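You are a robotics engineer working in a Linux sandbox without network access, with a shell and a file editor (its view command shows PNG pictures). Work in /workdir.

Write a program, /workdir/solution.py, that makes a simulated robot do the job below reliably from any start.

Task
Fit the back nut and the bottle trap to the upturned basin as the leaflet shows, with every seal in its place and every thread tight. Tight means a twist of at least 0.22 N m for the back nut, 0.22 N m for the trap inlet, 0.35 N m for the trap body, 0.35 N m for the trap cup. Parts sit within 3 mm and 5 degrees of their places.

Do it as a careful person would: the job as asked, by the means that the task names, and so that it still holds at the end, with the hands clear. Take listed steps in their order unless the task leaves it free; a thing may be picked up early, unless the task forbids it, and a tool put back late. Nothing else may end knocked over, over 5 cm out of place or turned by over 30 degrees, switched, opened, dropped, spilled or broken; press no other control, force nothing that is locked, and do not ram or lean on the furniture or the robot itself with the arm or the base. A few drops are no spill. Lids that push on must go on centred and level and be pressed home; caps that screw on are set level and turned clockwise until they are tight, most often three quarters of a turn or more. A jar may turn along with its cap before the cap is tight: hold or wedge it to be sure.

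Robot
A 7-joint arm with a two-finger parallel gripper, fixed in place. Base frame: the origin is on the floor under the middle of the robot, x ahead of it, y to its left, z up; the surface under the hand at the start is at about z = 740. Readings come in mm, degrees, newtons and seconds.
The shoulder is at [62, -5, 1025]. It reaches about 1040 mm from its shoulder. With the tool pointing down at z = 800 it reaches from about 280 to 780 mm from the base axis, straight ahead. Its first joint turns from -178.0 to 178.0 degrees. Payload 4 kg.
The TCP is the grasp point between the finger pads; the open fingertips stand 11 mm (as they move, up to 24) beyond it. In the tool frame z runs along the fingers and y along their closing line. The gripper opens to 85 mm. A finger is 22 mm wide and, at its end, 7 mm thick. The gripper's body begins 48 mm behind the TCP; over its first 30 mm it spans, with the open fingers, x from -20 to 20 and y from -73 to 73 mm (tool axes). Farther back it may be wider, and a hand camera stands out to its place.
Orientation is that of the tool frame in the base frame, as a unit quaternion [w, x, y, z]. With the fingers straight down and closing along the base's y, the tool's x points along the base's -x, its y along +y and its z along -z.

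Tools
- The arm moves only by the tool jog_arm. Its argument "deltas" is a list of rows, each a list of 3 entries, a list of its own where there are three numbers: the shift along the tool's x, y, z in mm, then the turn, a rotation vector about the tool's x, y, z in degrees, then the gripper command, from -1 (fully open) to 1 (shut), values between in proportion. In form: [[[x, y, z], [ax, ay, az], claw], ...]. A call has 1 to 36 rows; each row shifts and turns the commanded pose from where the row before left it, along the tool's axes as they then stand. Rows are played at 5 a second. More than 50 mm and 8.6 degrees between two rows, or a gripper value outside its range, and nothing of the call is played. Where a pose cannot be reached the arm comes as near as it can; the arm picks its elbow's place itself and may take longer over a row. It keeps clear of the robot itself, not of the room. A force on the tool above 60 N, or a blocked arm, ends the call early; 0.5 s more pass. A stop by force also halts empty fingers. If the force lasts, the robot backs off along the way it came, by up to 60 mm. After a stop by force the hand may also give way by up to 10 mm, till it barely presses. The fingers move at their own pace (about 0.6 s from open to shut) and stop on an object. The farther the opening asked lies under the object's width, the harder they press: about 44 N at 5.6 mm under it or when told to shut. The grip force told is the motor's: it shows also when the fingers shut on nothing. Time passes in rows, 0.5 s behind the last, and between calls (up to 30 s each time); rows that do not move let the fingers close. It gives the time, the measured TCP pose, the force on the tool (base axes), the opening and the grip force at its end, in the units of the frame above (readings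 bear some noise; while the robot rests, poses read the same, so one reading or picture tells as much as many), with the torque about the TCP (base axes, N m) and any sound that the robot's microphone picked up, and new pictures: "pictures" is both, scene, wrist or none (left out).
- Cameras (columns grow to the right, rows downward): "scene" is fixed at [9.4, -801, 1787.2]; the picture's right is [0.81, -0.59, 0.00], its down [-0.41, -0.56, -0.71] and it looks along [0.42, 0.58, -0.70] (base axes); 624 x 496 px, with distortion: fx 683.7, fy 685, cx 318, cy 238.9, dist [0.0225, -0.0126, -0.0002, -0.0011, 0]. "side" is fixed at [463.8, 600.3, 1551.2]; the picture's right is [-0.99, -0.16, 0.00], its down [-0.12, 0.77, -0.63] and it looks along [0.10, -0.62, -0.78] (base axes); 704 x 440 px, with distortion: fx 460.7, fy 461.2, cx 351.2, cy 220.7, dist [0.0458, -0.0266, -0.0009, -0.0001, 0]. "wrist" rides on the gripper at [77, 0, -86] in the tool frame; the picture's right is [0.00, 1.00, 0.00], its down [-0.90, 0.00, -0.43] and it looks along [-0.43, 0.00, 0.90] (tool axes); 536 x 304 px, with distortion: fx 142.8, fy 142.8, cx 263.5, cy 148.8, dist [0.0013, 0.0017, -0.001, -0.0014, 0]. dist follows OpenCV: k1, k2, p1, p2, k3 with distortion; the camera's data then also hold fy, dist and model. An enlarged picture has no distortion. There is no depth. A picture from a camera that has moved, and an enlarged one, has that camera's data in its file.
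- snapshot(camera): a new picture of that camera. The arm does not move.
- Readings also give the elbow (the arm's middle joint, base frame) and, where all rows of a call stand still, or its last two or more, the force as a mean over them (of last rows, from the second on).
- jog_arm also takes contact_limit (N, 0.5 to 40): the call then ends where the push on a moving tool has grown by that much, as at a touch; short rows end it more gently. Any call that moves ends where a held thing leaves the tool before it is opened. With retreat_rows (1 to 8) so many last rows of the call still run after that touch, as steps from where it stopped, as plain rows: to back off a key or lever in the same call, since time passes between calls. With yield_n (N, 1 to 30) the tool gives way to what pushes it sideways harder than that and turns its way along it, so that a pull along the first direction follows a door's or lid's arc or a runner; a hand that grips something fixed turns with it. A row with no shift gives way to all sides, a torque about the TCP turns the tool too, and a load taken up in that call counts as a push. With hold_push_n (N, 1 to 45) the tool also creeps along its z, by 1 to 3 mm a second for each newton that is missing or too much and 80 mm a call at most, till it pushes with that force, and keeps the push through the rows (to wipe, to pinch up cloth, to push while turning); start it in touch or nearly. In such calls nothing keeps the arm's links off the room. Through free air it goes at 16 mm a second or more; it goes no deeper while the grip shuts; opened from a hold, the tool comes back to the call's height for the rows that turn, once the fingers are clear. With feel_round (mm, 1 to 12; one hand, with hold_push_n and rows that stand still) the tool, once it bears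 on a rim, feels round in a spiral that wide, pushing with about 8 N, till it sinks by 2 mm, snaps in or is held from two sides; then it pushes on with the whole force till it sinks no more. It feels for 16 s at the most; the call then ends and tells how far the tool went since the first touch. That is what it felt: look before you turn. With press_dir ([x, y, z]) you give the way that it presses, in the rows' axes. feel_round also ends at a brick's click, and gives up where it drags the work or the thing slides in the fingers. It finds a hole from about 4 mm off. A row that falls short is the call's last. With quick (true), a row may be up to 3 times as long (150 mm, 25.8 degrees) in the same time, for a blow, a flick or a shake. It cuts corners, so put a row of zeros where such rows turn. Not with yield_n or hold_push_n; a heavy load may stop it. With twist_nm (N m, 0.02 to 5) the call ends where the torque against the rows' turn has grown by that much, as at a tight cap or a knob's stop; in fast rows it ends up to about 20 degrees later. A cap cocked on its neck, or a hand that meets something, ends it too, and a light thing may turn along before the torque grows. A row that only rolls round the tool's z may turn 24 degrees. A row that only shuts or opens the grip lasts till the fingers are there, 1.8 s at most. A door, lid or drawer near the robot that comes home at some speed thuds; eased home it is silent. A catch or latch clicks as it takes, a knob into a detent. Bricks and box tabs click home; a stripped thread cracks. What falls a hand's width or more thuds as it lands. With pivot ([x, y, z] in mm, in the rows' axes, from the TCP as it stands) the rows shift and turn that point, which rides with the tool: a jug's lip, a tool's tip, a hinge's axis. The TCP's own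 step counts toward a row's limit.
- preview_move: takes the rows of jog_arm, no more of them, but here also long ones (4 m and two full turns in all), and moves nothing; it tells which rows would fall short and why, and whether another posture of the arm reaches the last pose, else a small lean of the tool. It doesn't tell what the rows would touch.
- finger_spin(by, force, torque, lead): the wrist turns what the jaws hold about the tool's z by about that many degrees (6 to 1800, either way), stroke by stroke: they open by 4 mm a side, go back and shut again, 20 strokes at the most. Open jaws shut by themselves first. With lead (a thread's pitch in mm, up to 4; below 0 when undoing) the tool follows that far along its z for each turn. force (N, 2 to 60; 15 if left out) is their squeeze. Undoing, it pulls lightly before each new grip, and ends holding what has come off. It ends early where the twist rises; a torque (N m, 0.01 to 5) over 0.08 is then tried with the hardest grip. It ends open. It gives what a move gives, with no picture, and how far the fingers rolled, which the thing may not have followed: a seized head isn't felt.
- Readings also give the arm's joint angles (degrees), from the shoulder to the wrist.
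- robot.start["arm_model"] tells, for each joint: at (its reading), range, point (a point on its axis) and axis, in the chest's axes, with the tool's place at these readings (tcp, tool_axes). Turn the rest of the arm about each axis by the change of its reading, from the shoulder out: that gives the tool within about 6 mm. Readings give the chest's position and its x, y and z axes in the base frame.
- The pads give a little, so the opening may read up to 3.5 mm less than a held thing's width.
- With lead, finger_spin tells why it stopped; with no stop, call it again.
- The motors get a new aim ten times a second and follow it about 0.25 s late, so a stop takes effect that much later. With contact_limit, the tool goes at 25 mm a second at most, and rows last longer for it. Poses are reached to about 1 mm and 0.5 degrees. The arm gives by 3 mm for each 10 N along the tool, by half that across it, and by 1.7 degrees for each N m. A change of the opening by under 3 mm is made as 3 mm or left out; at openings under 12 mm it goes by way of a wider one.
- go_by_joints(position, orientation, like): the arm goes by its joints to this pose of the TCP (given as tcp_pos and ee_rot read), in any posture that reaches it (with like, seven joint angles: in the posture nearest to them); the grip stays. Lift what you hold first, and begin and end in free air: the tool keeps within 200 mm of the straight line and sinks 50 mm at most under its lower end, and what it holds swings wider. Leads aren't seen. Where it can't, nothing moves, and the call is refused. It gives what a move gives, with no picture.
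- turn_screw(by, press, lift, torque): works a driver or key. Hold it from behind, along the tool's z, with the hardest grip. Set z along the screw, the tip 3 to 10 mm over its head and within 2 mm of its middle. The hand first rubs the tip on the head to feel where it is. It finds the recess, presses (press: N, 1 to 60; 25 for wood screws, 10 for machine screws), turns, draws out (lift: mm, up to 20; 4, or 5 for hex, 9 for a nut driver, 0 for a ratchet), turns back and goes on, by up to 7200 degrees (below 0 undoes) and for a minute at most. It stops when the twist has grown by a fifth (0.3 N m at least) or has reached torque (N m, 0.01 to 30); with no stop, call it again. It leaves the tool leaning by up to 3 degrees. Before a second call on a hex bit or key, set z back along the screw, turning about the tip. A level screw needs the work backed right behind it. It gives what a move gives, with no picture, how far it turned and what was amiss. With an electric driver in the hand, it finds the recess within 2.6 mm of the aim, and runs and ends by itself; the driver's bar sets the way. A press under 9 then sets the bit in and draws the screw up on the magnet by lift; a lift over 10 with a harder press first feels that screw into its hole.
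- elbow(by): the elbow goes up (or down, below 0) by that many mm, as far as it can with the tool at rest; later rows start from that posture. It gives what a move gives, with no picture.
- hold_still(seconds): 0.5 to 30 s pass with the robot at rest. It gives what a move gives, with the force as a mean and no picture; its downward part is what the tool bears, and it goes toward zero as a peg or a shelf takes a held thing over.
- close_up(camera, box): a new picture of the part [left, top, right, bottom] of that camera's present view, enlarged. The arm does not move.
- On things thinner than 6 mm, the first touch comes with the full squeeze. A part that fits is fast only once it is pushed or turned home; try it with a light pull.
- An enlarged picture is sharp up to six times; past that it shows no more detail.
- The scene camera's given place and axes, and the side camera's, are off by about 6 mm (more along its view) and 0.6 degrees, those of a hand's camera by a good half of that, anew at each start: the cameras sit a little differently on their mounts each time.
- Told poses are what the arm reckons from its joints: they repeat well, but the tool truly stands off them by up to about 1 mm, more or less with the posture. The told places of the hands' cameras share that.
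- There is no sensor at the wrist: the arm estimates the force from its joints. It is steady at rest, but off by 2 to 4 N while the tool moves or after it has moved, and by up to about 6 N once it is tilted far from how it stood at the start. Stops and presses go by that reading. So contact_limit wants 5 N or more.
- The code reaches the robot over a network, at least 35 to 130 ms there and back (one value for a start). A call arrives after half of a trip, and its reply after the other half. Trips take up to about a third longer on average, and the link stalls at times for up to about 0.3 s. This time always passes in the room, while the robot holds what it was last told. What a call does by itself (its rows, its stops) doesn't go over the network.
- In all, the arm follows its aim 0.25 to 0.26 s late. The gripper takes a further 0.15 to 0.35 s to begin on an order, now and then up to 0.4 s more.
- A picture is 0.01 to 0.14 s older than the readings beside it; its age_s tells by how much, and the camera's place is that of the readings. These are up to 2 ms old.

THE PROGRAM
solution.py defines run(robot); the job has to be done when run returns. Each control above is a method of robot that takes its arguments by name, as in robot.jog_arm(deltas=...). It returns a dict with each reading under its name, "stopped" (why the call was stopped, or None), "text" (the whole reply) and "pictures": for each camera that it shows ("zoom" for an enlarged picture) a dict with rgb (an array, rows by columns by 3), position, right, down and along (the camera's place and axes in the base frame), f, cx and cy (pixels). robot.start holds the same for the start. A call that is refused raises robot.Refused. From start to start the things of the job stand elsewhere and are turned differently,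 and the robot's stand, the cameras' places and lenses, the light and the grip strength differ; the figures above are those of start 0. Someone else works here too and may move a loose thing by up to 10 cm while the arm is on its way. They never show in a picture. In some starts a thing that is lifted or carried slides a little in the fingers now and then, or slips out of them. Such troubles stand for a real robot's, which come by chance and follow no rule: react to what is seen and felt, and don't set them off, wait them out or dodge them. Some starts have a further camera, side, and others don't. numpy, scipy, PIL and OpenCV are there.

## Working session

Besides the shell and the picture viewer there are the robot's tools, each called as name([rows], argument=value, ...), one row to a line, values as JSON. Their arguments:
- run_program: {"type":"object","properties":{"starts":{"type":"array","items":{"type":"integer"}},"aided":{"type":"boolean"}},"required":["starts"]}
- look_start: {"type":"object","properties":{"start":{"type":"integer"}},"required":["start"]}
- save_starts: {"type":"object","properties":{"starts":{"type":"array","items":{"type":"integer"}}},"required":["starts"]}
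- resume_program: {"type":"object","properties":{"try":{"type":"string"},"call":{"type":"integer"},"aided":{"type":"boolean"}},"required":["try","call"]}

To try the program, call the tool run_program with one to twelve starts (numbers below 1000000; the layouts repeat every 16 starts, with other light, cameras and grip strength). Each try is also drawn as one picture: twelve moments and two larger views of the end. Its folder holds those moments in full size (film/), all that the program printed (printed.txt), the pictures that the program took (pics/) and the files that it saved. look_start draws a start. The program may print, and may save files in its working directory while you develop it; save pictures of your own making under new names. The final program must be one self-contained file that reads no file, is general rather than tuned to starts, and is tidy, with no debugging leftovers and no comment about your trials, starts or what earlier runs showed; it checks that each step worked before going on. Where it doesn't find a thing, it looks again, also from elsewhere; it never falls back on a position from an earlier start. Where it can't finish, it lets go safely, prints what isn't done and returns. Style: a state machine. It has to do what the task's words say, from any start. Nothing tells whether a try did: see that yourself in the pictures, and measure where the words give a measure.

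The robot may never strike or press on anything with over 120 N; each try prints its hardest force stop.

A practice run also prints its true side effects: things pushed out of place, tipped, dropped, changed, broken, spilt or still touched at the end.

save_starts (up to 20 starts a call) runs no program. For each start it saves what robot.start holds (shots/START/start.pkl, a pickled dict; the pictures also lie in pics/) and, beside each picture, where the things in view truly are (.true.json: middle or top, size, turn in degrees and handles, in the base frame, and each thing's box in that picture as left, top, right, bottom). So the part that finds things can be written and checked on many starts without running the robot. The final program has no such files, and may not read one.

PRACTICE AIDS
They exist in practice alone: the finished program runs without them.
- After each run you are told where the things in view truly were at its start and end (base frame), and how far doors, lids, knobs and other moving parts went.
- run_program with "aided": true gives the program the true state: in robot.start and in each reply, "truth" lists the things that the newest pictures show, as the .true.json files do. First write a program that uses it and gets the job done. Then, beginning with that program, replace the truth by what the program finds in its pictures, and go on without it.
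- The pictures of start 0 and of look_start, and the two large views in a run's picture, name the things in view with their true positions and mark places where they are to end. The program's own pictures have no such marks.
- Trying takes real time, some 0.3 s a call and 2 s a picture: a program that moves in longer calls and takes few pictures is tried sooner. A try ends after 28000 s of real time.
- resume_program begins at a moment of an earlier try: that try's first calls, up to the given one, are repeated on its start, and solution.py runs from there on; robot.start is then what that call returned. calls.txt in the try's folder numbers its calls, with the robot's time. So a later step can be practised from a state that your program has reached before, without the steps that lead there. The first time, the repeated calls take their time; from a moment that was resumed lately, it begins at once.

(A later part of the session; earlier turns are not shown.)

```bash
cd /workdir; dev/lg 049_start11 300 | grep -E "EXP|Err"
```

```text
EXP Trouble('stopped in row 3: the held thing left the
EXP Trouble('stopped in row 3: the held thing left the
EXP old -- b270 z-0.4 m11, OK b105 z0.7 m14, -- b105 z-0.2 m12, OK b105 z0.8 m15, OK b270 z-0.5 m13, OK b105 z-0.3 m15, OK b270 z-0.4 m13, -- b105 z0.4 m10, OK b105 z-0.2 m14
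EXP lean50 OK b105 z0.7 m14, -- b105 z-0.6 m16, OK b240 z-0.0 m18, OK b105 z0.7 m15, OK b105 z0.6 m15, OK b270 z-0.6 m17, OK b105 z-0.1 m16, -- b240 z-0.4 m15, OK b270 z0.5 m15
EXP deep OK b105 z0.3 m18, OK b270 z0.6 m23, OK b270 z0.2 m19, OK b105 z0.3 m18, -- b270 z0.3 m18, OK b105 z0.3 m21, OK b270 z0.4 m21, -- b105 z-0.6 m20, -- b105 z-0.6 m20
EXP fast OK b255 z0.0 m15, OK b270 z-0.4 m11, OK b105 z0.7 m14, OK b270 z-0.2 m13, OK b120 z0.3 m11, OK b105 z0.7 m15, OK b105 z0.6 m13, OK b270 z-0.1 m13, OK b270 z-0.4 m12
EXP lean25 -- b285 z-0.1 m14, -- b285 z-0.5 m14, OK b105 z0.4 m14, -- b105 z-0.6 m15, -- b105 z0.2 m13, -- b285 z-0.1 m13, -- b270 z0.5 m10
EXP back OK b105 z0.5 m18, OK b120 z0.6 m16, -- b270 z-0.6 m17, OK b270 z0.4 m15, -- b270 z-0.6 m17, -- b105 z-0.4 m17, OK b105 z0.4 m16, -- b270 z-0.1 m16, OK b270 z0.3 m21
```

```bash
cd /workdir; ls; ls dev src; wc -l src/*.py; cat dev/build.sh; cat dev/extra.py
```

```text
dev
pics
runs
shots
solution.py
src
start0
dev:
an.py
build.sh
cal.pkl
d0
d1
d10
d11
d12
d13
d14
d15
d2
d3
d4
d5
d6
d7
d8
d9
e1.py
e10.py
e11.py
e12.py
e13.py
e14.py
e15.py
e16.py
e17.py
e2.py
e20.py
e3.py
e4.py
e5.py
e6.py
e7.py
e8.py
e9.py
ed.py
extra.py
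extra_black.py
lg
lib0.py
lib1.py
mont.py
par.sh
pk.py
rect.py
rectify.py
src_041
t1.py
t10.py
t11.py
t12.py
t13.py
t14.py
t15.py
t16.py
t17.py
t18.py
t2.py
t20.py
t21.py
t22.py
t23.py
t24.py
t25.py
t26.py
t27.py
t28.py
t29.py
t3.py
tail.py
turns.py
vt.py

src:
a_geometry.py
b_things.py
c_vision.py
d_room.py
e_arm.py
f_planner.py
g_job.py
  192 src/a_geometry.py
  117 src/b_things.py
  178 src/c_vision.py
  261 src/d_room.py
  183 src/e_arm.py
  284 src/f_planner.py
  409 src/g_job.py
 1624 total
#!/bin/bash
# build.sh -> final solution.py ; build.sh dev [run_dir call [first_state]] -> with dev tail (optionally resuming; uses last STATE line at or before call)
cd /workdir; cat src/[a-z]_*.py > solution.py
if [ "$1" = dev ]; then cat dev/tail.py >> solution.py
  [ -n "$2" ] && echo "RESUME = ($3, $(awk -v n=$3 '$1=="STATE" && $2<=n {l=$0} END{print l}' runs/$2/log.txt | cut -d' ' -f3-), '${4:-find}')" >> solution.py
  [ -f dev/extra.py ] && cat dev/extra.py >> solution.py
fi
python3 -c "import ast;ast.parse(open('solution.py').read())"; wc -l solution.py

OLD=((6, -3.5), (-1, -3.5), (-3.5, 1), (-7, 4.5), (-12, 5))
TRACKS = dict(
 old=(35,1.5,OLD),
 lean50=(50,1.5,((6,-3),(-2,-3),(-4,2),(-7,6),(-14,7))),
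 deep=(35,1.5,((6,-5),(-2,-5),(-4.5,0),(-8,3.5),(-12,5.5),(-17,6))),
 fast=(35,5,OLD),
 lean25=(22,1.5,((6,-5),(-1,-5),(-3.5,0),(-7,3.5),(-13,4.5))),
 back=(42,1.5,((6,-4),(-4,-4),(-5,1),(-7,5),(-15,6))))
def _exp(self):
    A,R=self.arm,self.room; S=_S[0]; P=GREEN; rng=np.random.default_rng(2); res={}
    def T():
        A.picture(A.pose@(40*Z),90); t=S.truth[P.name]; return np.array(t['centre'],float),t['tilt']
    def poses(centre,outward,lean,step,track):
        approach = turn(lean * np.cross(Z, outward)) @ -Z; upward = np.cross(np.cross(Z, outward), approach); rim=P.radius-2.3
        return min(([tool_at(centre + (rim + r) * outward + z * Z + 15 * upward, side * upward, approach, 30) for r, z in ((6,30),*track,(0,30))] for side in (-1,1)),key=lambda p:strain(p[1])+strain(p[0]))
    self.examine(P,R.loose[P].p); c=T()[0]; b=S.truth['seal board']; BP=level(turn(-b['yaw']*Z)@(c-b['centre']))
    home=level(c)-level(unit(c))*30; off=lambda c,t:t>4 or abs(c[2]-762)>1.5
    for k in range(54):
      try:
        c2,t2=T()
        for n in range(3):
            if not off(c2,t2): break
            R.loose.pop(P,None); self.examine(P,c2); g=self.planner.pick_up(P,R.loose[P],wall_grasps(P,R.loose[P]),lambda g:0)[1]
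            b=S.truth['seal board']; peg=level(np.array(b['centre'],float))+turn(b['yaw']*Z)@(BP)+760*Z
            A.grip(g.opening); h,tl=approach(P,R.loose[P],g); self.travel(h); A.settle(h); A.feel(tl.moved(-Z),8); A.grip(0); A.move(A.pose.moved(20*Z),step=8)
            c3=T()[0]; A.move(A.pose.moved(level(peg-c3)),step=8); A.feel(A.pose.moved(-25*Z),7); A.grip(g.opening); A.move(A.pose.moved(30*Z),step=8); c2,t2=T()
        if off(c2,t2): _log('EXP not reseated',c2,t2); break
        name=list(TRACKS)[k%6]; c=c2; c0=level(c)+(760+rng.uniform(-.8,.8))*Z
        bt=S.truth['seal board']; R.board=Pose(level(np.array(bt['centre'],float))+R.table*Z,R.board.R)
        opts=[(strain(q[1])+strain(q[0])+strain(q[-2])+.15*towards(b)@(home-level(c))+rng.uniform(0,3),b,q) for b in BEARINGS for q in [poses(c0,towards(b),*TRACKS[name])]]
        _,b,q=cheapest([(o[0],o) for o in opts],lambda o:self.planner.crowding(hand_balls(30),[o[2][1],o[2][0]],[P]))[1]
        A.grip(30); self.travel(q[0]); A.settle(q[0]); A.feel(q[1]); A.settle(q[1]); A.move(*q[2:-1],step=TRACKS[name][1]); A.move(q[-1],step=15)
        c2,t2=T(); res.setdefault(name,[]).append('%s b%d z%.1f m%.0f'%('OK' if off(c2,t2) else '--',b,c0[2]-760,np.linalg.norm(level(c2-c))))
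      except Exception as t: _log('EXP',repr(t)[:50]); A.grip(30); A.move(A.pose.moved(30*Z),step=8)
    for k,v in res.items(): _log('EXP',k,', '.join(v))
Job.find=_exp
```

```bash
cd /workdir; cat src/a_*.py src/b_*.py
```

```text
"""Fits the back nut and the bottle trap to the upturned basin.

The hand camera finds each part by fitting a solid model to the edges in its pictures. A state
machine then takes the parts in the leaflet's order: find, grasp, place, tighten, check.
Lengths are in mm and angles in degrees.
"""
import itertools
from dataclasses import dataclass, replace
from functools import cached_property

import cv2
import numpy as np
from scipy.optimize import least_squares
from scipy.spatial.transform import Rotation

# ---------------------------------------------------------------- geometry

X, Y, Z = np.eye(3)


def unit(v):
    return v / (np.linalg.norm(v, axis=-1, keepdims=True) + 1e-9)


def level(v):
    return v * (1, 1, 0)


def wrap(angle):
    return (angle + 180) % 360 - 180


def turn(vector):
    return Rotation.from_rotvec(vector, degrees=True).as_matrix()


def heading(v):
    return np.degrees(np.arctan2(v[1], v[0]))


def towards(angle):
    return turn(angle * Z)[:, 0]


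def angle_between(a, b):
    return np.degrees(np.arccos(np.clip(unit(a) @ unit(b), -1, 1)))


def swing(a, b):
    """Rotation vector of the shortest turn from direction a to direction b."""
    return unit(np.cross(a, b)) * angle_between(a, b)


def spaced(start, end, step):
    return np.linspace(start, end, max(2, int(np.linalg.norm(np.subtract(end, start)) / step) + 2))


def grid(centre, half, step):
    """Points on a level square; the rows run along x and the columns along y."""
    ticks = np.arange(-(half // step), half // step + 1) * step
    return centre + ticks[:, None, None] * X + ticks[None, :, None] * Y


class Pose:
    """A rigid transform with position p and rotation matrix R."""

    def __init__(self, p=(0, 0, 0), R=np.eye(3)):
        self.p, self.R = np.array(p, float), np.array(R, float)

    def __matmul__(self, other):
        if isinstance(other, Pose):
            return Pose(self @ other.p, self.R @ other.R)
        return np.asarray(other) @ self.R.T + self.p

    @cached_property
    def inv(self):
        return Pose(-self.p @ self.R, self.R.T)

    @property
    def axis(self):
        return self.R[:, 2]

    @property
    def tilt(self):
        return angle_between(self.axis, Z)

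    def moved(self, shift):
        return Pose(self.p + shift, self.R)

    def turned(self, vector, pivot):
        R = turn(vector)
        return Pose(pivot + R @ (self.p - pivot), R @ self.R)


def spokes(radius, step):
    a = spaced(0, 2 * np.pi, min(step / radius, 0.5))[1:]
    return np.c_[np.cos(a), np.sin(a), 0 * a]


class Solid:
    @cached_property
    def ball(self):
        """Centre and radius of a ball that holds the solid."""
        points = self.skin(10)
        centre = (points.min(0) + points.max(0)) / 2
        return centre, np.linalg.norm(points - centre, axis=1).max() + 1


class Lathe(Solid):
    """A solid turned about the z axis of its pose from a closed profile of (radius, height) corners."""

    def __init__(self, *profile, pose=Pose()):
        self.pose = pose
        self.corners = np.array([complex(*corner) for corner in profile])
        self.sides = np.roll(self.corners, -1) - self.corners

    def gap(self, points):
        q = self.pose.inv @ points
        w = (np.hypot(q[..., 0], q[..., 1]) + 1j * q[..., 2])[..., None] - self.corners
        along = w / self.sides
        distance = np.abs(w - np.clip(along.real, 0, 1) * self.sides).min(-1)
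        crossed = ((w.imag > 0) != (w.imag > self.sides.imag)) & (along.imag * self.sides.imag > 0)
        return np.where(crossed.sum(-1) % 2, -distance, distance)

    def edges(self, eye, step):
        """Points and tangents of the sharp rims, and of the outline as seen from eye."""
        eye = self.pose.inv @ eye
        points, tangents = [], []
        for corner, side, before in zip(self.corners, self.sides, np.roll(self.sides, 1)):
            if corner.real:
                outward = spokes(corner.real, step)
                sight = outward @ eye + 1j * eye[2] - corner
                kept = (abs(np.angle(side / before, deg=True)) > 50) | ((sight / side).imag * (sight / before).imag < 0)
                points.append(corner.real * outward[kept] + corner.imag * Z)
                tangents.append(np.cross(Z, outward[kept]))
            if side.imag > max(2, abs(side.real) / 2):
                grazing = (corner.real + (eye[2] - corner.imag) * side.real / side.imag) / (np.linalg.norm(level(eye)) + 1e-6)
                for half in np.degrees(np.arccos([grazing])) * (-1, 1) if abs(grazing) < 0.7 else ():
                    start, line = (w.real * towards(heading(eye) + half) + w.imag * Z for w in (corner, side))
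                    points.append(spaced(start, start + line, step))
                    tangents.append(np.broadcast_to(unit(line), points[-1].shape))
        return self.pose @ np.vstack(points), np.vstack(tangents) @ self.pose.R.T

    def skin(self, step):
        section = np.concatenate([spaced(a, a + side, step)[:-1] for a, side in zip(self.corners, self.sides)])
        return self.pose @ np.vstack([w.real * spokes(w.real, step) + w.imag * Z for w in section if w.real > 1])


def tube(outer, inner, bottom, top, pose=Pose()):
    return Lathe((inner, bottom), (outer, bottom), (outer, top), (inner, top), pose=pose)


@dataclass
class Block(Solid):
    """A box between two corners in the frame of its pose."""
    low: tuple
    high: tuple
    pose: Pose = Pose()

    def gap(self, points):
        q = self.pose.inv @ points
        excess = np.maximum(q - self.high, self.low - q)
        return np.linalg.norm(np.maximum(excess, 0), axis=-1) + np.minimum(excess.max(-1), 0)

    def edges(self, eye, step):
        corners = np.array(list(itertools.product(*zip(self.low, self.high))), float)
        lines = [spaced(a, b, step) for a, b in itertools.combinations(corners, 2) if np.count_nonzero(a - b) == 1]
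        tangents = [np.broadcast_to(unit(line[-1] - line[0]), line.shape) for line in lines]
        return self.pose @ np.vstack(lines), np.vstack(tangents) @ self.pose.R.T

    def skin(self, step):
        q = np.array(list(itertools.product(*(spaced(a, b, step) for a, b in zip(self.low, self.high)))))
        return self.pose @ q[(np.isclose(q, self.low) | np.isclose(q, self.high)).any(1)]


def gap(solids, pose, points):
    """Signed distance from points to solids that stand at pose."""
    local = pose.inv @ points
    return np.minimum.reduce([solid.gap(local) for solid in solids])


def skin(solids, step):
    return np.vstack([solid.skin(step) for solid in solids])


def outline(solids, pose, eye, step, screens=()):
    """Points and tangents of the edges seen from eye; screens are other (solids, pose) in the way."""
    points, tangents = map(np.vstack, zip(*(solid.edges(pose.inv @ eye, step) for solid in solids)))
    points, tangents = pose @ points, tangents @ pose.R.T
    rays = points[:, None] + unit(eye - points)[:, None] * np.r_[1:5, 5:75:2.5][:, None]
    seen = np.all([gap(*body, rays).min(1) > -0.2 for body in [(solids, pose), *screens]], axis=0)
    return points[seen], tangents[seen]


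# ---------------------------------------------------------------- the things of the job

@dataclass(frozen=True)
class Paint:
    """A colour relative to the basin's white: shares of red, green and blue, and a range of brightness."""
    shares: tuple = (0.335, 0.335, 0.33)
    spread: float = 0.045
    darkest: float = 0.15
    brightest: float = 9.0

    def likeness(self, rgb):
        distance = np.linalg.norm(rgb / (rgb.sum(-1, keepdims=True) + 1e-3) - self.shares, axis=-1)
        bright = rgb.max(-1)
        return np.exp(-0.5 * (distance / self.spread) ** 2) * (bright > self.darkest) * (bright < self.brightest)


CHROME = Paint(darkest=0.05)
BRASS = Paint((0.49, 0.375, 0.135), 0.055)
WOOD = Paint((0.42, 0.34, 0.24), 0.04)


@dataclass(frozen=True, eq=False)
class Part:
    """A part in its own frame: the origin is the middle of its foot as it is fitted, and z points up."""
    name: str
    solids: tuple
    paint: Paint
    seat: float                 # height of its foot over the table once it is fitted
    grip_width: float           # its width where the fingers take it from above
    grip_level: float           # height of the fingertips over its foot in that grasp
    clarity: float              # the share of its outline that shows as edges in a close picture
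    two_way: bool = False       # either face may be up
    torque: float = 0           # N m with which it is screwed tight; 0 for a loose fit
    run_in: float = 0           # how far its thread draws it down
    soft: bool = False          # it is carried squashed
    limp: bool = False          # off its peg it keeps its shape only if it is pinched by its wall
    thin: bool = False          # even on its peg it cannot be taken from outside

    @cached_property
    def corners(self):
        return self.solids[0].corners

    @cached_property
    def height(self):
        return self.corners.imag.max()

    @cached_property
    def radius(self):
        return self.corners.real.max()

    @cached_property
    def bore(self):
        return self.corners.real.min()

    @cached_property
    def middle(self):
        return self.height / 2 * Z

    @cached_property
    def skin(self):
        return skin(self.solids, 5)

    @cached_property
    def flat(self):
        return self.height < self.radius

    @cached_property
    def pinch_level(self):
        """How far its foot stands out beyond the fingertips when its wall is pinched."""
        return self.height - 4.5 if self.height > 6 else 0

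    @cached_property
    def wall(self):
        """Points inside its wall, which show its colour from any side."""
        radius = (self.radius + self.bore) / 2
        return radius * spokes(radius, 3) + self.middle


OUTLET_LEVEL, OUTLET_REACH = 35.0, 50.0
BODY_TURNS = 915.0              # degrees from where the body is set on to where it ends, with its seal pressed

BLACK = Part('black washer', (tube(28, 21, 0, 8),), Paint(darkest=0.1, brightest=0.36), 70, 55, 0.5, 0.48,
             two_way=True, limp=True)
WHITE = Part('white washer', (tube(28, 21, 0, 4),), Paint(darkest=0.72), 78, 55, 0, 0.6, two_way=True)
NUT = Part('back nut', (Lathe((20.6, 0), (28.2, 0), (28.2, 2.5), (26.6, 3), (26.6, 15), (20.6, 15)),),
           BRASS, 82, 54, 4, 0.28, torque=0.5, run_in=7)
BLUE = Part('blue seal', (Lathe((12.4, 0), (15, 0), (16.5, 7), (19.4, 7), (19.4, 11), (12.4, 11)),),
            Paint((0.17, 0.29, 0.54), 0.08), 108, 38, 4, 0.5, soft=True)
INLET = Part('trap inlet', (Lathe((21, 0), (26.8, 0), (26.8, 19), (16, 20), (16, 47), (12.8, 47), (12.8, 14), (21, 14)),),
             CHROME, 103, 54, 5, 0.31, torque=0.5, run_in=7)
RED = Part('red seal', (tube(22, 16.6, 0, 5),), Paint((0.58, 0.23, 0.19), 0.07), 123, 43, 0, 0.5,
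           two_way=True, limp=True, thin=True)
BODY = Part('trap body', (Lathe((16.5, 0), (27.5, 1), (27.5, 55), (24, 55), (24, 70), (21.2, 70), (21.2, 29)),
                          tube(14.5, 12, 24, OUTLET_REACH, Pose(OUTLET_LEVEL * Z, turn(90 * Y)))),
            CHROME, 128, 47.5, 56.5, 0.2, torque=0.5, run_in=5)
DIP = Part('dip tube', (tube(16, 13.4, 0, 60),), Paint(darkest=0.55), 157, 31.5, 42, 0.6, two_way=True)
GREEN = Part('green seal', (tube(29, 25, 0, 4),), Paint((0.24, 0.46, 0.3), 0.055), 183, 57, 0, 0.5,
             two_way=True, limp=True, thin=True)
CUP = Part('trap cup', (Lathe((25, 0), (29.1, 0), (29.1, 37), (24.5, 45.5), (0, 48), (0, 44), (25, 40)),),
           CHROME, 187, 58, 20, 0.2, torque=0.5, run_in=5)
LEAFLET_ORDER = (BLACK, WHITE, NUT, BLUE, INLET, RED, BODY, DIP, GREEN, CUP)

STUB_TOP = 114.7
STUB_BORE = (tube(16.2, 0, 0, 0.01),)
STUB = tube(20.5, 16.2, 70, STUB_TOP)
CLAMPS = tuple(Block((115, -11.5, 0), (154.5, 11.5, 37), Pose(R=turn(angle * Z))) for angle in (45, 135, 225, 315))
BASIN_MARKS = (tube(128, 0, 0, 4), STUB)
BASIN = (Lathe((0, 0), (128, 0), (128, 5), (122, 6), (114, 33), (92, 57), (52, 70), (0, 70)), STUB, *CLAMPS)
SHEET = Block((0, -210, -297), (1, 210, 0), Pose((38, 0, 265), turn(26.8 * Y)))
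LEAFLET = (Block(SHEET.low, (12, 210, 0), SHEET.pose), Block((-96, -210, 0), (96, 210, 3)))
BOARD_TOP, PEDESTAL_TOP = 12.0, 20.0
PEDESTALS = {BLACK: (-90, -50, 0), WHITE: (0, 50, 0), RED: (-90, 50, 0), GREEN: (90, -50, 0)}
BOARD = (Block((-130, -90, 0), (130, 90, 12)),
         *(Lathe((0, 12), (ring.radius - 2.4, 12), (ring.radius - 2.4, 20), (ring.bore - 2.6, 20), (ring.bore - 2.6, 23),
                 (0, 23), pose=Pose(place)) for ring, place in PEDESTALS.items()))
```

```bash
cd /workdir; cat src/g_*.py
```

```text
# ---------------------------------------------------------------- the job

# Rounds of pictures over the table: the camera's distance from the base, its height over the table,
# its direction relative to outward, and the bearings at which it stops.
SURVEYS = ((630, 445, 90, (38, 16, -6, -26, -44)),
           (760, 400, 0, (-48, -28, -8, 12, 36)),
           (520, 420, -90, (62, 42, 22, 2, -18, -38, -58)))

# Views of the waste stub: the camera's direction relative to outward, the tool's lean,
# and where the stub is from the camera in the tool's axes.
CALIBRATION_VIEWS = ((90, 0, (0, 0, 135)), (90, 0, (-50, 90, 200)), (30, 0, (-30, -70, 150)), (-30, 0, (-30, 70, 150)),
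                     (-90, 0, (-50, -90, 200)), (-90, 0, (0, 0, 135)), (-90, 20, (0, 0, 150)))

TRIES_PER_PART = 20


class Job:
    """The state machine. Each state is a method that returns the next one, or None at the end."""

    def __init__(self, robot):
        self.robot, self.room, self.arm = robot, Room(), Arm(robot)
        self.planner = Planner(self.room, self.arm)
        self.grasp = None
        self.staging = None
        self.pictures = []
        self.calibrated = self.tight = False
        self.surveys = self.tries = 0

    def run(self):
        state = self.begin
        while state:
            try:
                state = state()
            except (Trouble, self.robot.Refused) as trouble:
                print(f'{self.part.name if self.part else "end"}: {state.__name__}: {trouble}')
                state = self.after_trouble(state)

    def after_trouble(self, state):
        self.tries += 1
        if state == self.finish or self.tries > TRIES_PER_PART + 3:
            return self.report
        return self.let_go if state == self.set_down else self.recover

    @property
    def waiting(self):
        return [part for part in LEAFLET_ORDER if part not in self.room.fitted]

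    @property
    def part(self):
        return next(iter(self.waiting), None)

    # ------------------------------------------------------------ helpers

    def travel(self, goal):
        balls = laden_balls(self.part, self.grasp) if self.grasp else hand_balls(self.arm.opening)
        way = self.planner.route(goal, balls)
        if not way:
            raise Trouble('there is no clear way')
        self.arm.move(*way)
        if np.linalg.norm(self.arm.pose.p - goal.p) > 12 or angle_between(self.arm.pose.axis, goal.axis) > 4:
            raise Trouble('the arm fell short')
        self.check_grip()

    def check_grip(self):
        if self.grasp and not self.arm.holding(self.grasp.width):
            raise Trouble('the fingers do not hold it')

    def on_the_stack(self):
        """Whether the held part is so far down on the stack that it cannot fall off."""
        foot = self.arm.pose @ self.grasp.tool.inv.p
        return np.linalg.norm(level(foot - self.room.basin.p)) < 12 and foot[2] < self.room.stack_top() - 6

    def look(self, point, radius, **options):
        """Close pictures of a point from three sides."""
        self.arm.grip(OPEN)
        pictures = []
        for pose in self.planner.views(point, 3, without=self.waiting, **options):
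            self.travel(pose)
            pictures.append(self.arm.picture(point, radius))
        return pictures

    def examine(self, part, place):
        """Looks at a place for a part; the tall parts are alike in colour, so they are told apart by shape."""
        pictures = self.look(place, 58 if part.flat else 68)
        if len(pictures) > 1:
            self.room.recognise([part] if part.flat else [other for other in self.waiting if not other.flat], pictures, place)

    def release(self):
        """Opens the fingers; a squashed seal is let out by steps, so that it does not spring away."""
        for opening in np.arange(self.arm.width + 4, self.part.grip_width + 3, 4) if self.part.soft else ():
            self.arm.grip(opening)
        self.arm.grip(self.grasp.opening)
        self.grasp = None

    def rise_clear(self, height):
        """Goes straight up until the fingertips are over a height."""
        rise = max(height + 12 - lowest(hand_balls(self.arm.width), self.arm.pose), 0)
        self.arm.move(within_reach(self.arm.pose.moved(rise * Z)), step=15)

    def over_stack(self, height, width, yaws=BEARINGS):
        """The handiest upright pose on the stack's axis with the fingertips at a height."""
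        anchor = level(self.room.basin.p) + height * Z
        return min((tool_at(anchor, towards(yaw), -Z, width) for yaw in yaws), key=self.planner.effort)

    def reach_down(self, height, opening, bearing, force):
        """Lowers the fingers astride the stack, along a bearing, until they touch or their tips are at a height."""
        self.arm.grip(opening)
        tool = self.over_stack(height, opening, (bearing, bearing + 180))
        hover = tool.moved((self.room.stack_top() + 20 - height) * Z)
        self.travel(hover)
        self.arm.settle(hover)
        self.arm.feel(tool, force)

    # ------------------------------------------------------------ states: getting to know the room

    def begin(self):
        self.arm.grip(OPEN)
        self.arm.unwind(Pose(500 * towards(20) + (self.room.table + 360) * Z, hand(110)))
        return self.survey

    def survey(self):
        """Takes a round of pictures, another round each time, and finds the large things in them."""
        radius, height, yaw, bearings = SURVEYS[self.surveys % len(SURVEYS)]
        self.surveys += 1
        self.arm.grip(OPEN)
        self.pictures = []
        for bearing in bearings:
            R = hand(bearing + yaw)
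            self.travel(within_reach(Pose(radius * towards(bearing) + (self.room.table + height) * Z - R @ self.arm.mount.p, R)))
            self.pictures.append(self.arm.wide_picture())
        if self.calibrated:
            return self.search
        self.room.find_basin(self.pictures)
        if self.room.basin:
            self.room.find_leaflet(self.pictures)
        if not self.room.leaflet:
            raise Trouble('the basin and the leaflet are not in the pictures')
        return self.calibrate

    def calibrate(self):
        """Finds the waste stub exactly, and with it how the camera sits on its mount."""
        top = self.room.basin.p + STUB_TOP * Z
        pictures, sightings = [], []
        for yaw, lean, offset in CALIBRATION_VIEWS:
            R = hand(heading(top) + yaw, lean * np.cross(unit(level(top)), Z))
            self.travel(within_reach(Pose(top - R @ (offset + self.arm.mount.p), R)))
            picture = self.arm.picture(top, 38)
            shifts = grid(np.zeros(3), 14, 1.2) + np.arange(-12, 13, 4)[:, None, None, None] * Z
            pose, share = best_fit(STUB_BORE, search(STUB_BORE, [Pose(top)], [picture], shifts, 1.2, 2), [picture],
                                   UPRIGHT, (2, 1.2, 0.8, 0.6), 1.5)
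            if share > 0.4:
                pictures.append(picture)
                sightings.append(pose.p)
        if len(pictures) < 5:
            raise Trouble('the waste stub is not clear in the pictures')
        top = calibrate(pictures, sightings, top[2])[0]
        top, correction, misfit = calibrate(pictures, sightings, self.touch_stub(top))
        if misfit > 0.7:
            raise Trouble('the views of the waste stub do not agree')
        self.arm.correction, self.room.table, self.calibrated = correction, top[2] - STUB_TOP, True
        self.room.basin = Pose(top - STUB_TOP * Z, self.room.basin.R)
        for picture in self.pictures:
            picture.pose = picture.pose @ correction
        self.room.find_leaflet(self.pictures)
        return self.search

    def touch_stub(self, top):
        """The height of the stub's rim, by a touch with both fingertips."""
        self.arm.grip(32)
        hover = tool_at(top + 12 * Z, unit(level(top)), -Z, 32)
        hover = min((hover, hover.turned(180 * Z, hover.p)), key=self.planner.effort)
        self.travel(hover)
        self.arm.settle(hover)
        short = self.arm.feel(hover.moved(-22 * Z))
        height = self.arm.pose.p[2] - tip(self.arm.width)
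        self.arm.move(hover)
        if not 2 < short < 18:
            raise Trouble('the waste stub is not where it was seen')
        return height

    def search(self):
        """Takes a close look at the likely places of each part whose place is not known."""
        self.room.find_board(self.pictures)
        seen = []
        for part in sorted(self.waiting, key=lambda part: not part.flat):
            if part not in self.room.loose:
                for place in self.room.likely_places(part, self.pictures)[:5]:
                    if part.flat or all(np.linalg.norm(place - other) > 30 for other in seen):
                        self.examine(part, place)
                        seen += [] if part.flat else [place]
                    if part in self.room.loose:
                        break
        if self.part in self.room.loose:
            return self.find
        self.tries += 2
        return self.check if self.tries <= TRIES_PER_PART else self.finish

    # ------------------------------------------------------------ states: taking a part

    def find(self):
        """Looks afresh at the place where the part was last known to be."""
        if self.tries > TRIES_PER_PART:
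            return self.finish
        if self.part in self.room.loose:
            self.examine(self.part, self.room.loose.pop(self.part) @ self.part.middle)
        if self.part not in self.room.loose:
            return self.survey
        return self.unseat if self.part.thin and self.room.on_peg(self.part) else self.pick

    def unseat(self):
        """A limp seal on its peg offers no hold, so a fingertip first lifts one side onto the peg."""
        poses = self.planner.scoop(self.part)
        if not poses:
            raise Trouble('there is no room to lift its edge')
        self.arm.grip(30)
        self.travel(poses[0])
        self.arm.settle(poses[0])
        if self.arm.feel(poses[1]) > 3:
            raise Trouble('the finger met something on the way down')
        self.arm.settle(poses[1])
        self.arm.move(*poses[2:-1], step=1.5)
        self.arm.move(poses[-1], step=15)
        self.tries += 1
        return self.find

    def pick(self):
        part = self.part
        grasp, self.staging = self.planner.grasp_to_fit(part), None
        if not grasp:
            grasp, self.staging = self.planner.grasp_to_shift(part)
        self.arm.grip(grasp.opening)
        self.travel(approach(part, self.room.loose[part], grasp)[0])
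        picture = self.arm.picture(self.room.loose[part] @ part.middle, 52)
        if not self.room.confirm(part, picture, self.arm.pose, self.arm.width):
            raise Trouble('it is no longer where it was seen')
        hover, tool = approach(part, self.room.loose[part], grasp)
        self.planner.failed.append(tool)
        self.arm.settle(hover)
        if self.arm.feel(tool.moved(-Z if part.height < 6 else 0 * Z), 8) > 3.5:
            self.arm.move(hover, step=15)
            raise Trouble('the fingers met something on the way in')
        self.arm.grip(grasp.width if part.soft else 0)
        self.grasp, self.tight = grasp, False
        del self.room.loose[part]
        self.check_grip()
        self.arm.move(self.arm.pose.moved(25 * Z), step=8)
        self.check_grip()
        self.planner.failed.pop()
        return self.set_down if self.staging else self.carry

    def set_down(self):
        """Puts the held part on the table: as planned, or upright at the nearest free spot."""
        part = self.part
        pose = self.staging or self.planner.put_down(part, self.grasp, self.planner.free_spots(part, self.arm.pose.p), [np.eye(3)])[1]
        if not pose:
            raise Trouble('there is no place to set it down')
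        tool = pose @ self.grasp.tool
        self.travel(tool.moved(18 * Z))
        self.arm.settle(tool.moved(18 * Z))
        self.arm.feel(tool.moved(-4 * Z), 6)
        self.release()
        self.room.loose[part] = pose
        self.arm.move(self.arm.pose.moved(-50 * tool.axis), step=15)
        self.tries += 1
        return self.find

    # ------------------------------------------------------------ states: fitting a part

    def carry(self):
        """Brings the part over the stack and looks how it sits in the fingers now."""
        self.travel(self.poses_on_stack()[0])
        self.arm.settle(self.poses_on_stack()[0])
        held = self.arm.pose @ self.grasp.tool.inv
        picture = self.arm.picture(held @ self.part.middle, 45)
        held = self.room.in_hand(self.part, held, picture, self.arm.pose, self.arm.width)
        if not held:
            raise Trouble('it is not seen in the fingers')
        self.grasp = replace(self.grasp, tool=held.inv @ self.arm.pose)
        return self.place

    def poses_on_stack(self):
        poses = self.planner.put_on(self.part, self.grasp)
        if not poses:
            raise Trouble('it cannot be put on as it is held')
        return poses

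    def place(self):
        """Lowers the part until it bears, and lets go. One that stops short is helped to find its way by feel."""
        part = self.part
        hover, tool = self.poses_on_stack()
        if self.grasp.pinch:
            slack = part.pinch_level / 2 or np.inf
        else:
            slack = 10 if part.flat and not part.torque else 3.5
        self.arm.move(hover, step=10)
        self.arm.settle(hover)
        self.arm.feel(tool.moved(-3 * Z))
        if self.arm.pose.p[2] > tool.p[2] + slack:
            self.arm.feel_round()
            self.arm.feel(tool.moved(-3 * Z))
        short = self.arm.pose.p[2] > tool.p[2] + slack
        if short and not self.grasp.pinch and not self.on_the_stack():
            self.arm.move(self.arm.pose.moved((hover.p[2] - self.arm.pose.p[2]) * Z), step=8)
            self.tries += 1
            return self.carry if self.tries % 3 else self.recover
        self.release()
        if part.torque and not short:
            return self.tighten
        self.rise_clear(self.room.stack_top() + part.height)
        return self.check

    def tighten(self):
        part = self.part
        foot = self.room.goal(part).p[2] + part.run_in
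        self.arm.grip(part.grip_width + 14)
        tool = self.over_stack(foot + part.grip_level, part.grip_width)
        if np.linalg.norm(level(self.arm.pose.p - tool.p)) > 20:
            self.travel(tool.moved(35 * Z))
        self.arm.move(tool, step=8)
        self.arm.settle(tool)
        turned = 0
        for _ in range(4):
            degrees, self.tight = self.arm.spin(part.torque)
            turned += degrees
            if self.tight or turned > 1800:
                break
        self.arm.grip(part.grip_width + 14)
        self.rise_clear(foot + part.height)
        self.tries += not self.tight
        return self.check

    def check(self):
        """Looks at the stack to see whether the part is on it, and how."""
        part, goal = self.part, self.room.goal(self.part)
        pose = self.room.on_stack(part, self.look(goal @ part.middle + 10 * Z, 55, distance=200, slant=40))
        if pose is None:
            return self.survey
        offset, proud = np.linalg.norm(level(pose.p - goal.p)), pose.p[2] - goal.p[2]
        centred = offset < 3 and pose.tilt < (10 if proud < 1 else 5)
        if centred and proud < 2.8 and (self.tight or not part.torque):
            self.room.fitted[part] = goal
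            self.tight, self.tries, self.surveys = False, 0, 0
            return self.find if self.part else self.finish
        self.tries += 1
        self.room.loose[part] = pose
        if self.tries > TRIES_PER_PART:
            return self.finish
        if centred and part.torque and proud < part.run_in + 3:
            del self.room.loose[part]
            return self.tighten
        if part.torque or not part.flat or pose.tilt > 50 or offset > 14:
            return self.pick
        return self.press if offset < 2 or self.tries % 2 else self.centre

    def centre(self):
        """Centres a ring that lies askew on the stack by closing the fingers round it."""
        part = self.part
        pose = self.room.loose.pop(part)
        height = max((pose @ part.skin)[:, 2].min() - 3, self.room.goal(part).p[2] + 1)
        self.reach_down(height, 2 * part.radius + 26, heading(pose.p - self.room.basin.p), 8)
        for opening in (8, 4, 0, 10):
            self.arm.grip(2 * part.radius + opening)
        self.rise_clear(self.room.stack_top() + part.height)
        return self.check

    def press(self):
        """Pushes down the high side of a ring that has jammed on its way down."""
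        part = self.part
        pose = self.room.loose.pop(part)
        self.reach_down(self.room.goal(part).p[2] + part.height, 2 * part.bore - 8, heading(pose.axis), 24)
        self.rise_clear(self.room.stack_top() + part.height)
        return self.check

    # ------------------------------------------------------------ states: troubles and the end

    def recover(self):
        """After a trouble: what is still held is set down; what is not is looked for."""
        if self.grasp and self.arm.holding(self.grasp.width) and not self.on_the_stack():
            self.staging = None
            return self.set_down
        return self.let_go

    def let_go(self):
        lost = self.grasp and self.arm.pose @ self.grasp.tool.inv @ self.part.middle
        self.arm.grip(self.grasp.opening if self.grasp else self.arm.width + 6)
        self.grasp = None
        self.arm.move(within_reach(self.arm.pose.moved(-40 * self.arm.pose.axis)), step=15)
        if not self.calibrated:
            return self.survey if self.tries <= TRIES_PER_PART else self.finish
        if lost is None:
            return self.find
        if np.linalg.norm(level(lost - self.room.basin.p)) < 100:
            return self.check
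        self.room.loose[self.part] = self.room.resting(self.part, np.eye(3), lost)
        return self.find

    def finish(self):
        bearing = heading(self.arm.pose.p)
        self.travel(Pose(450 * towards(bearing) + (self.room.table + 340) * Z, hand(bearing + 90)))
        return self.report

    def report(self):
        print('Not done: ' + ', '.join(part.name for part in self.waiting) if self.waiting else 'The trap is fitted.')


def run(robot):
    Job(robot).run()
```

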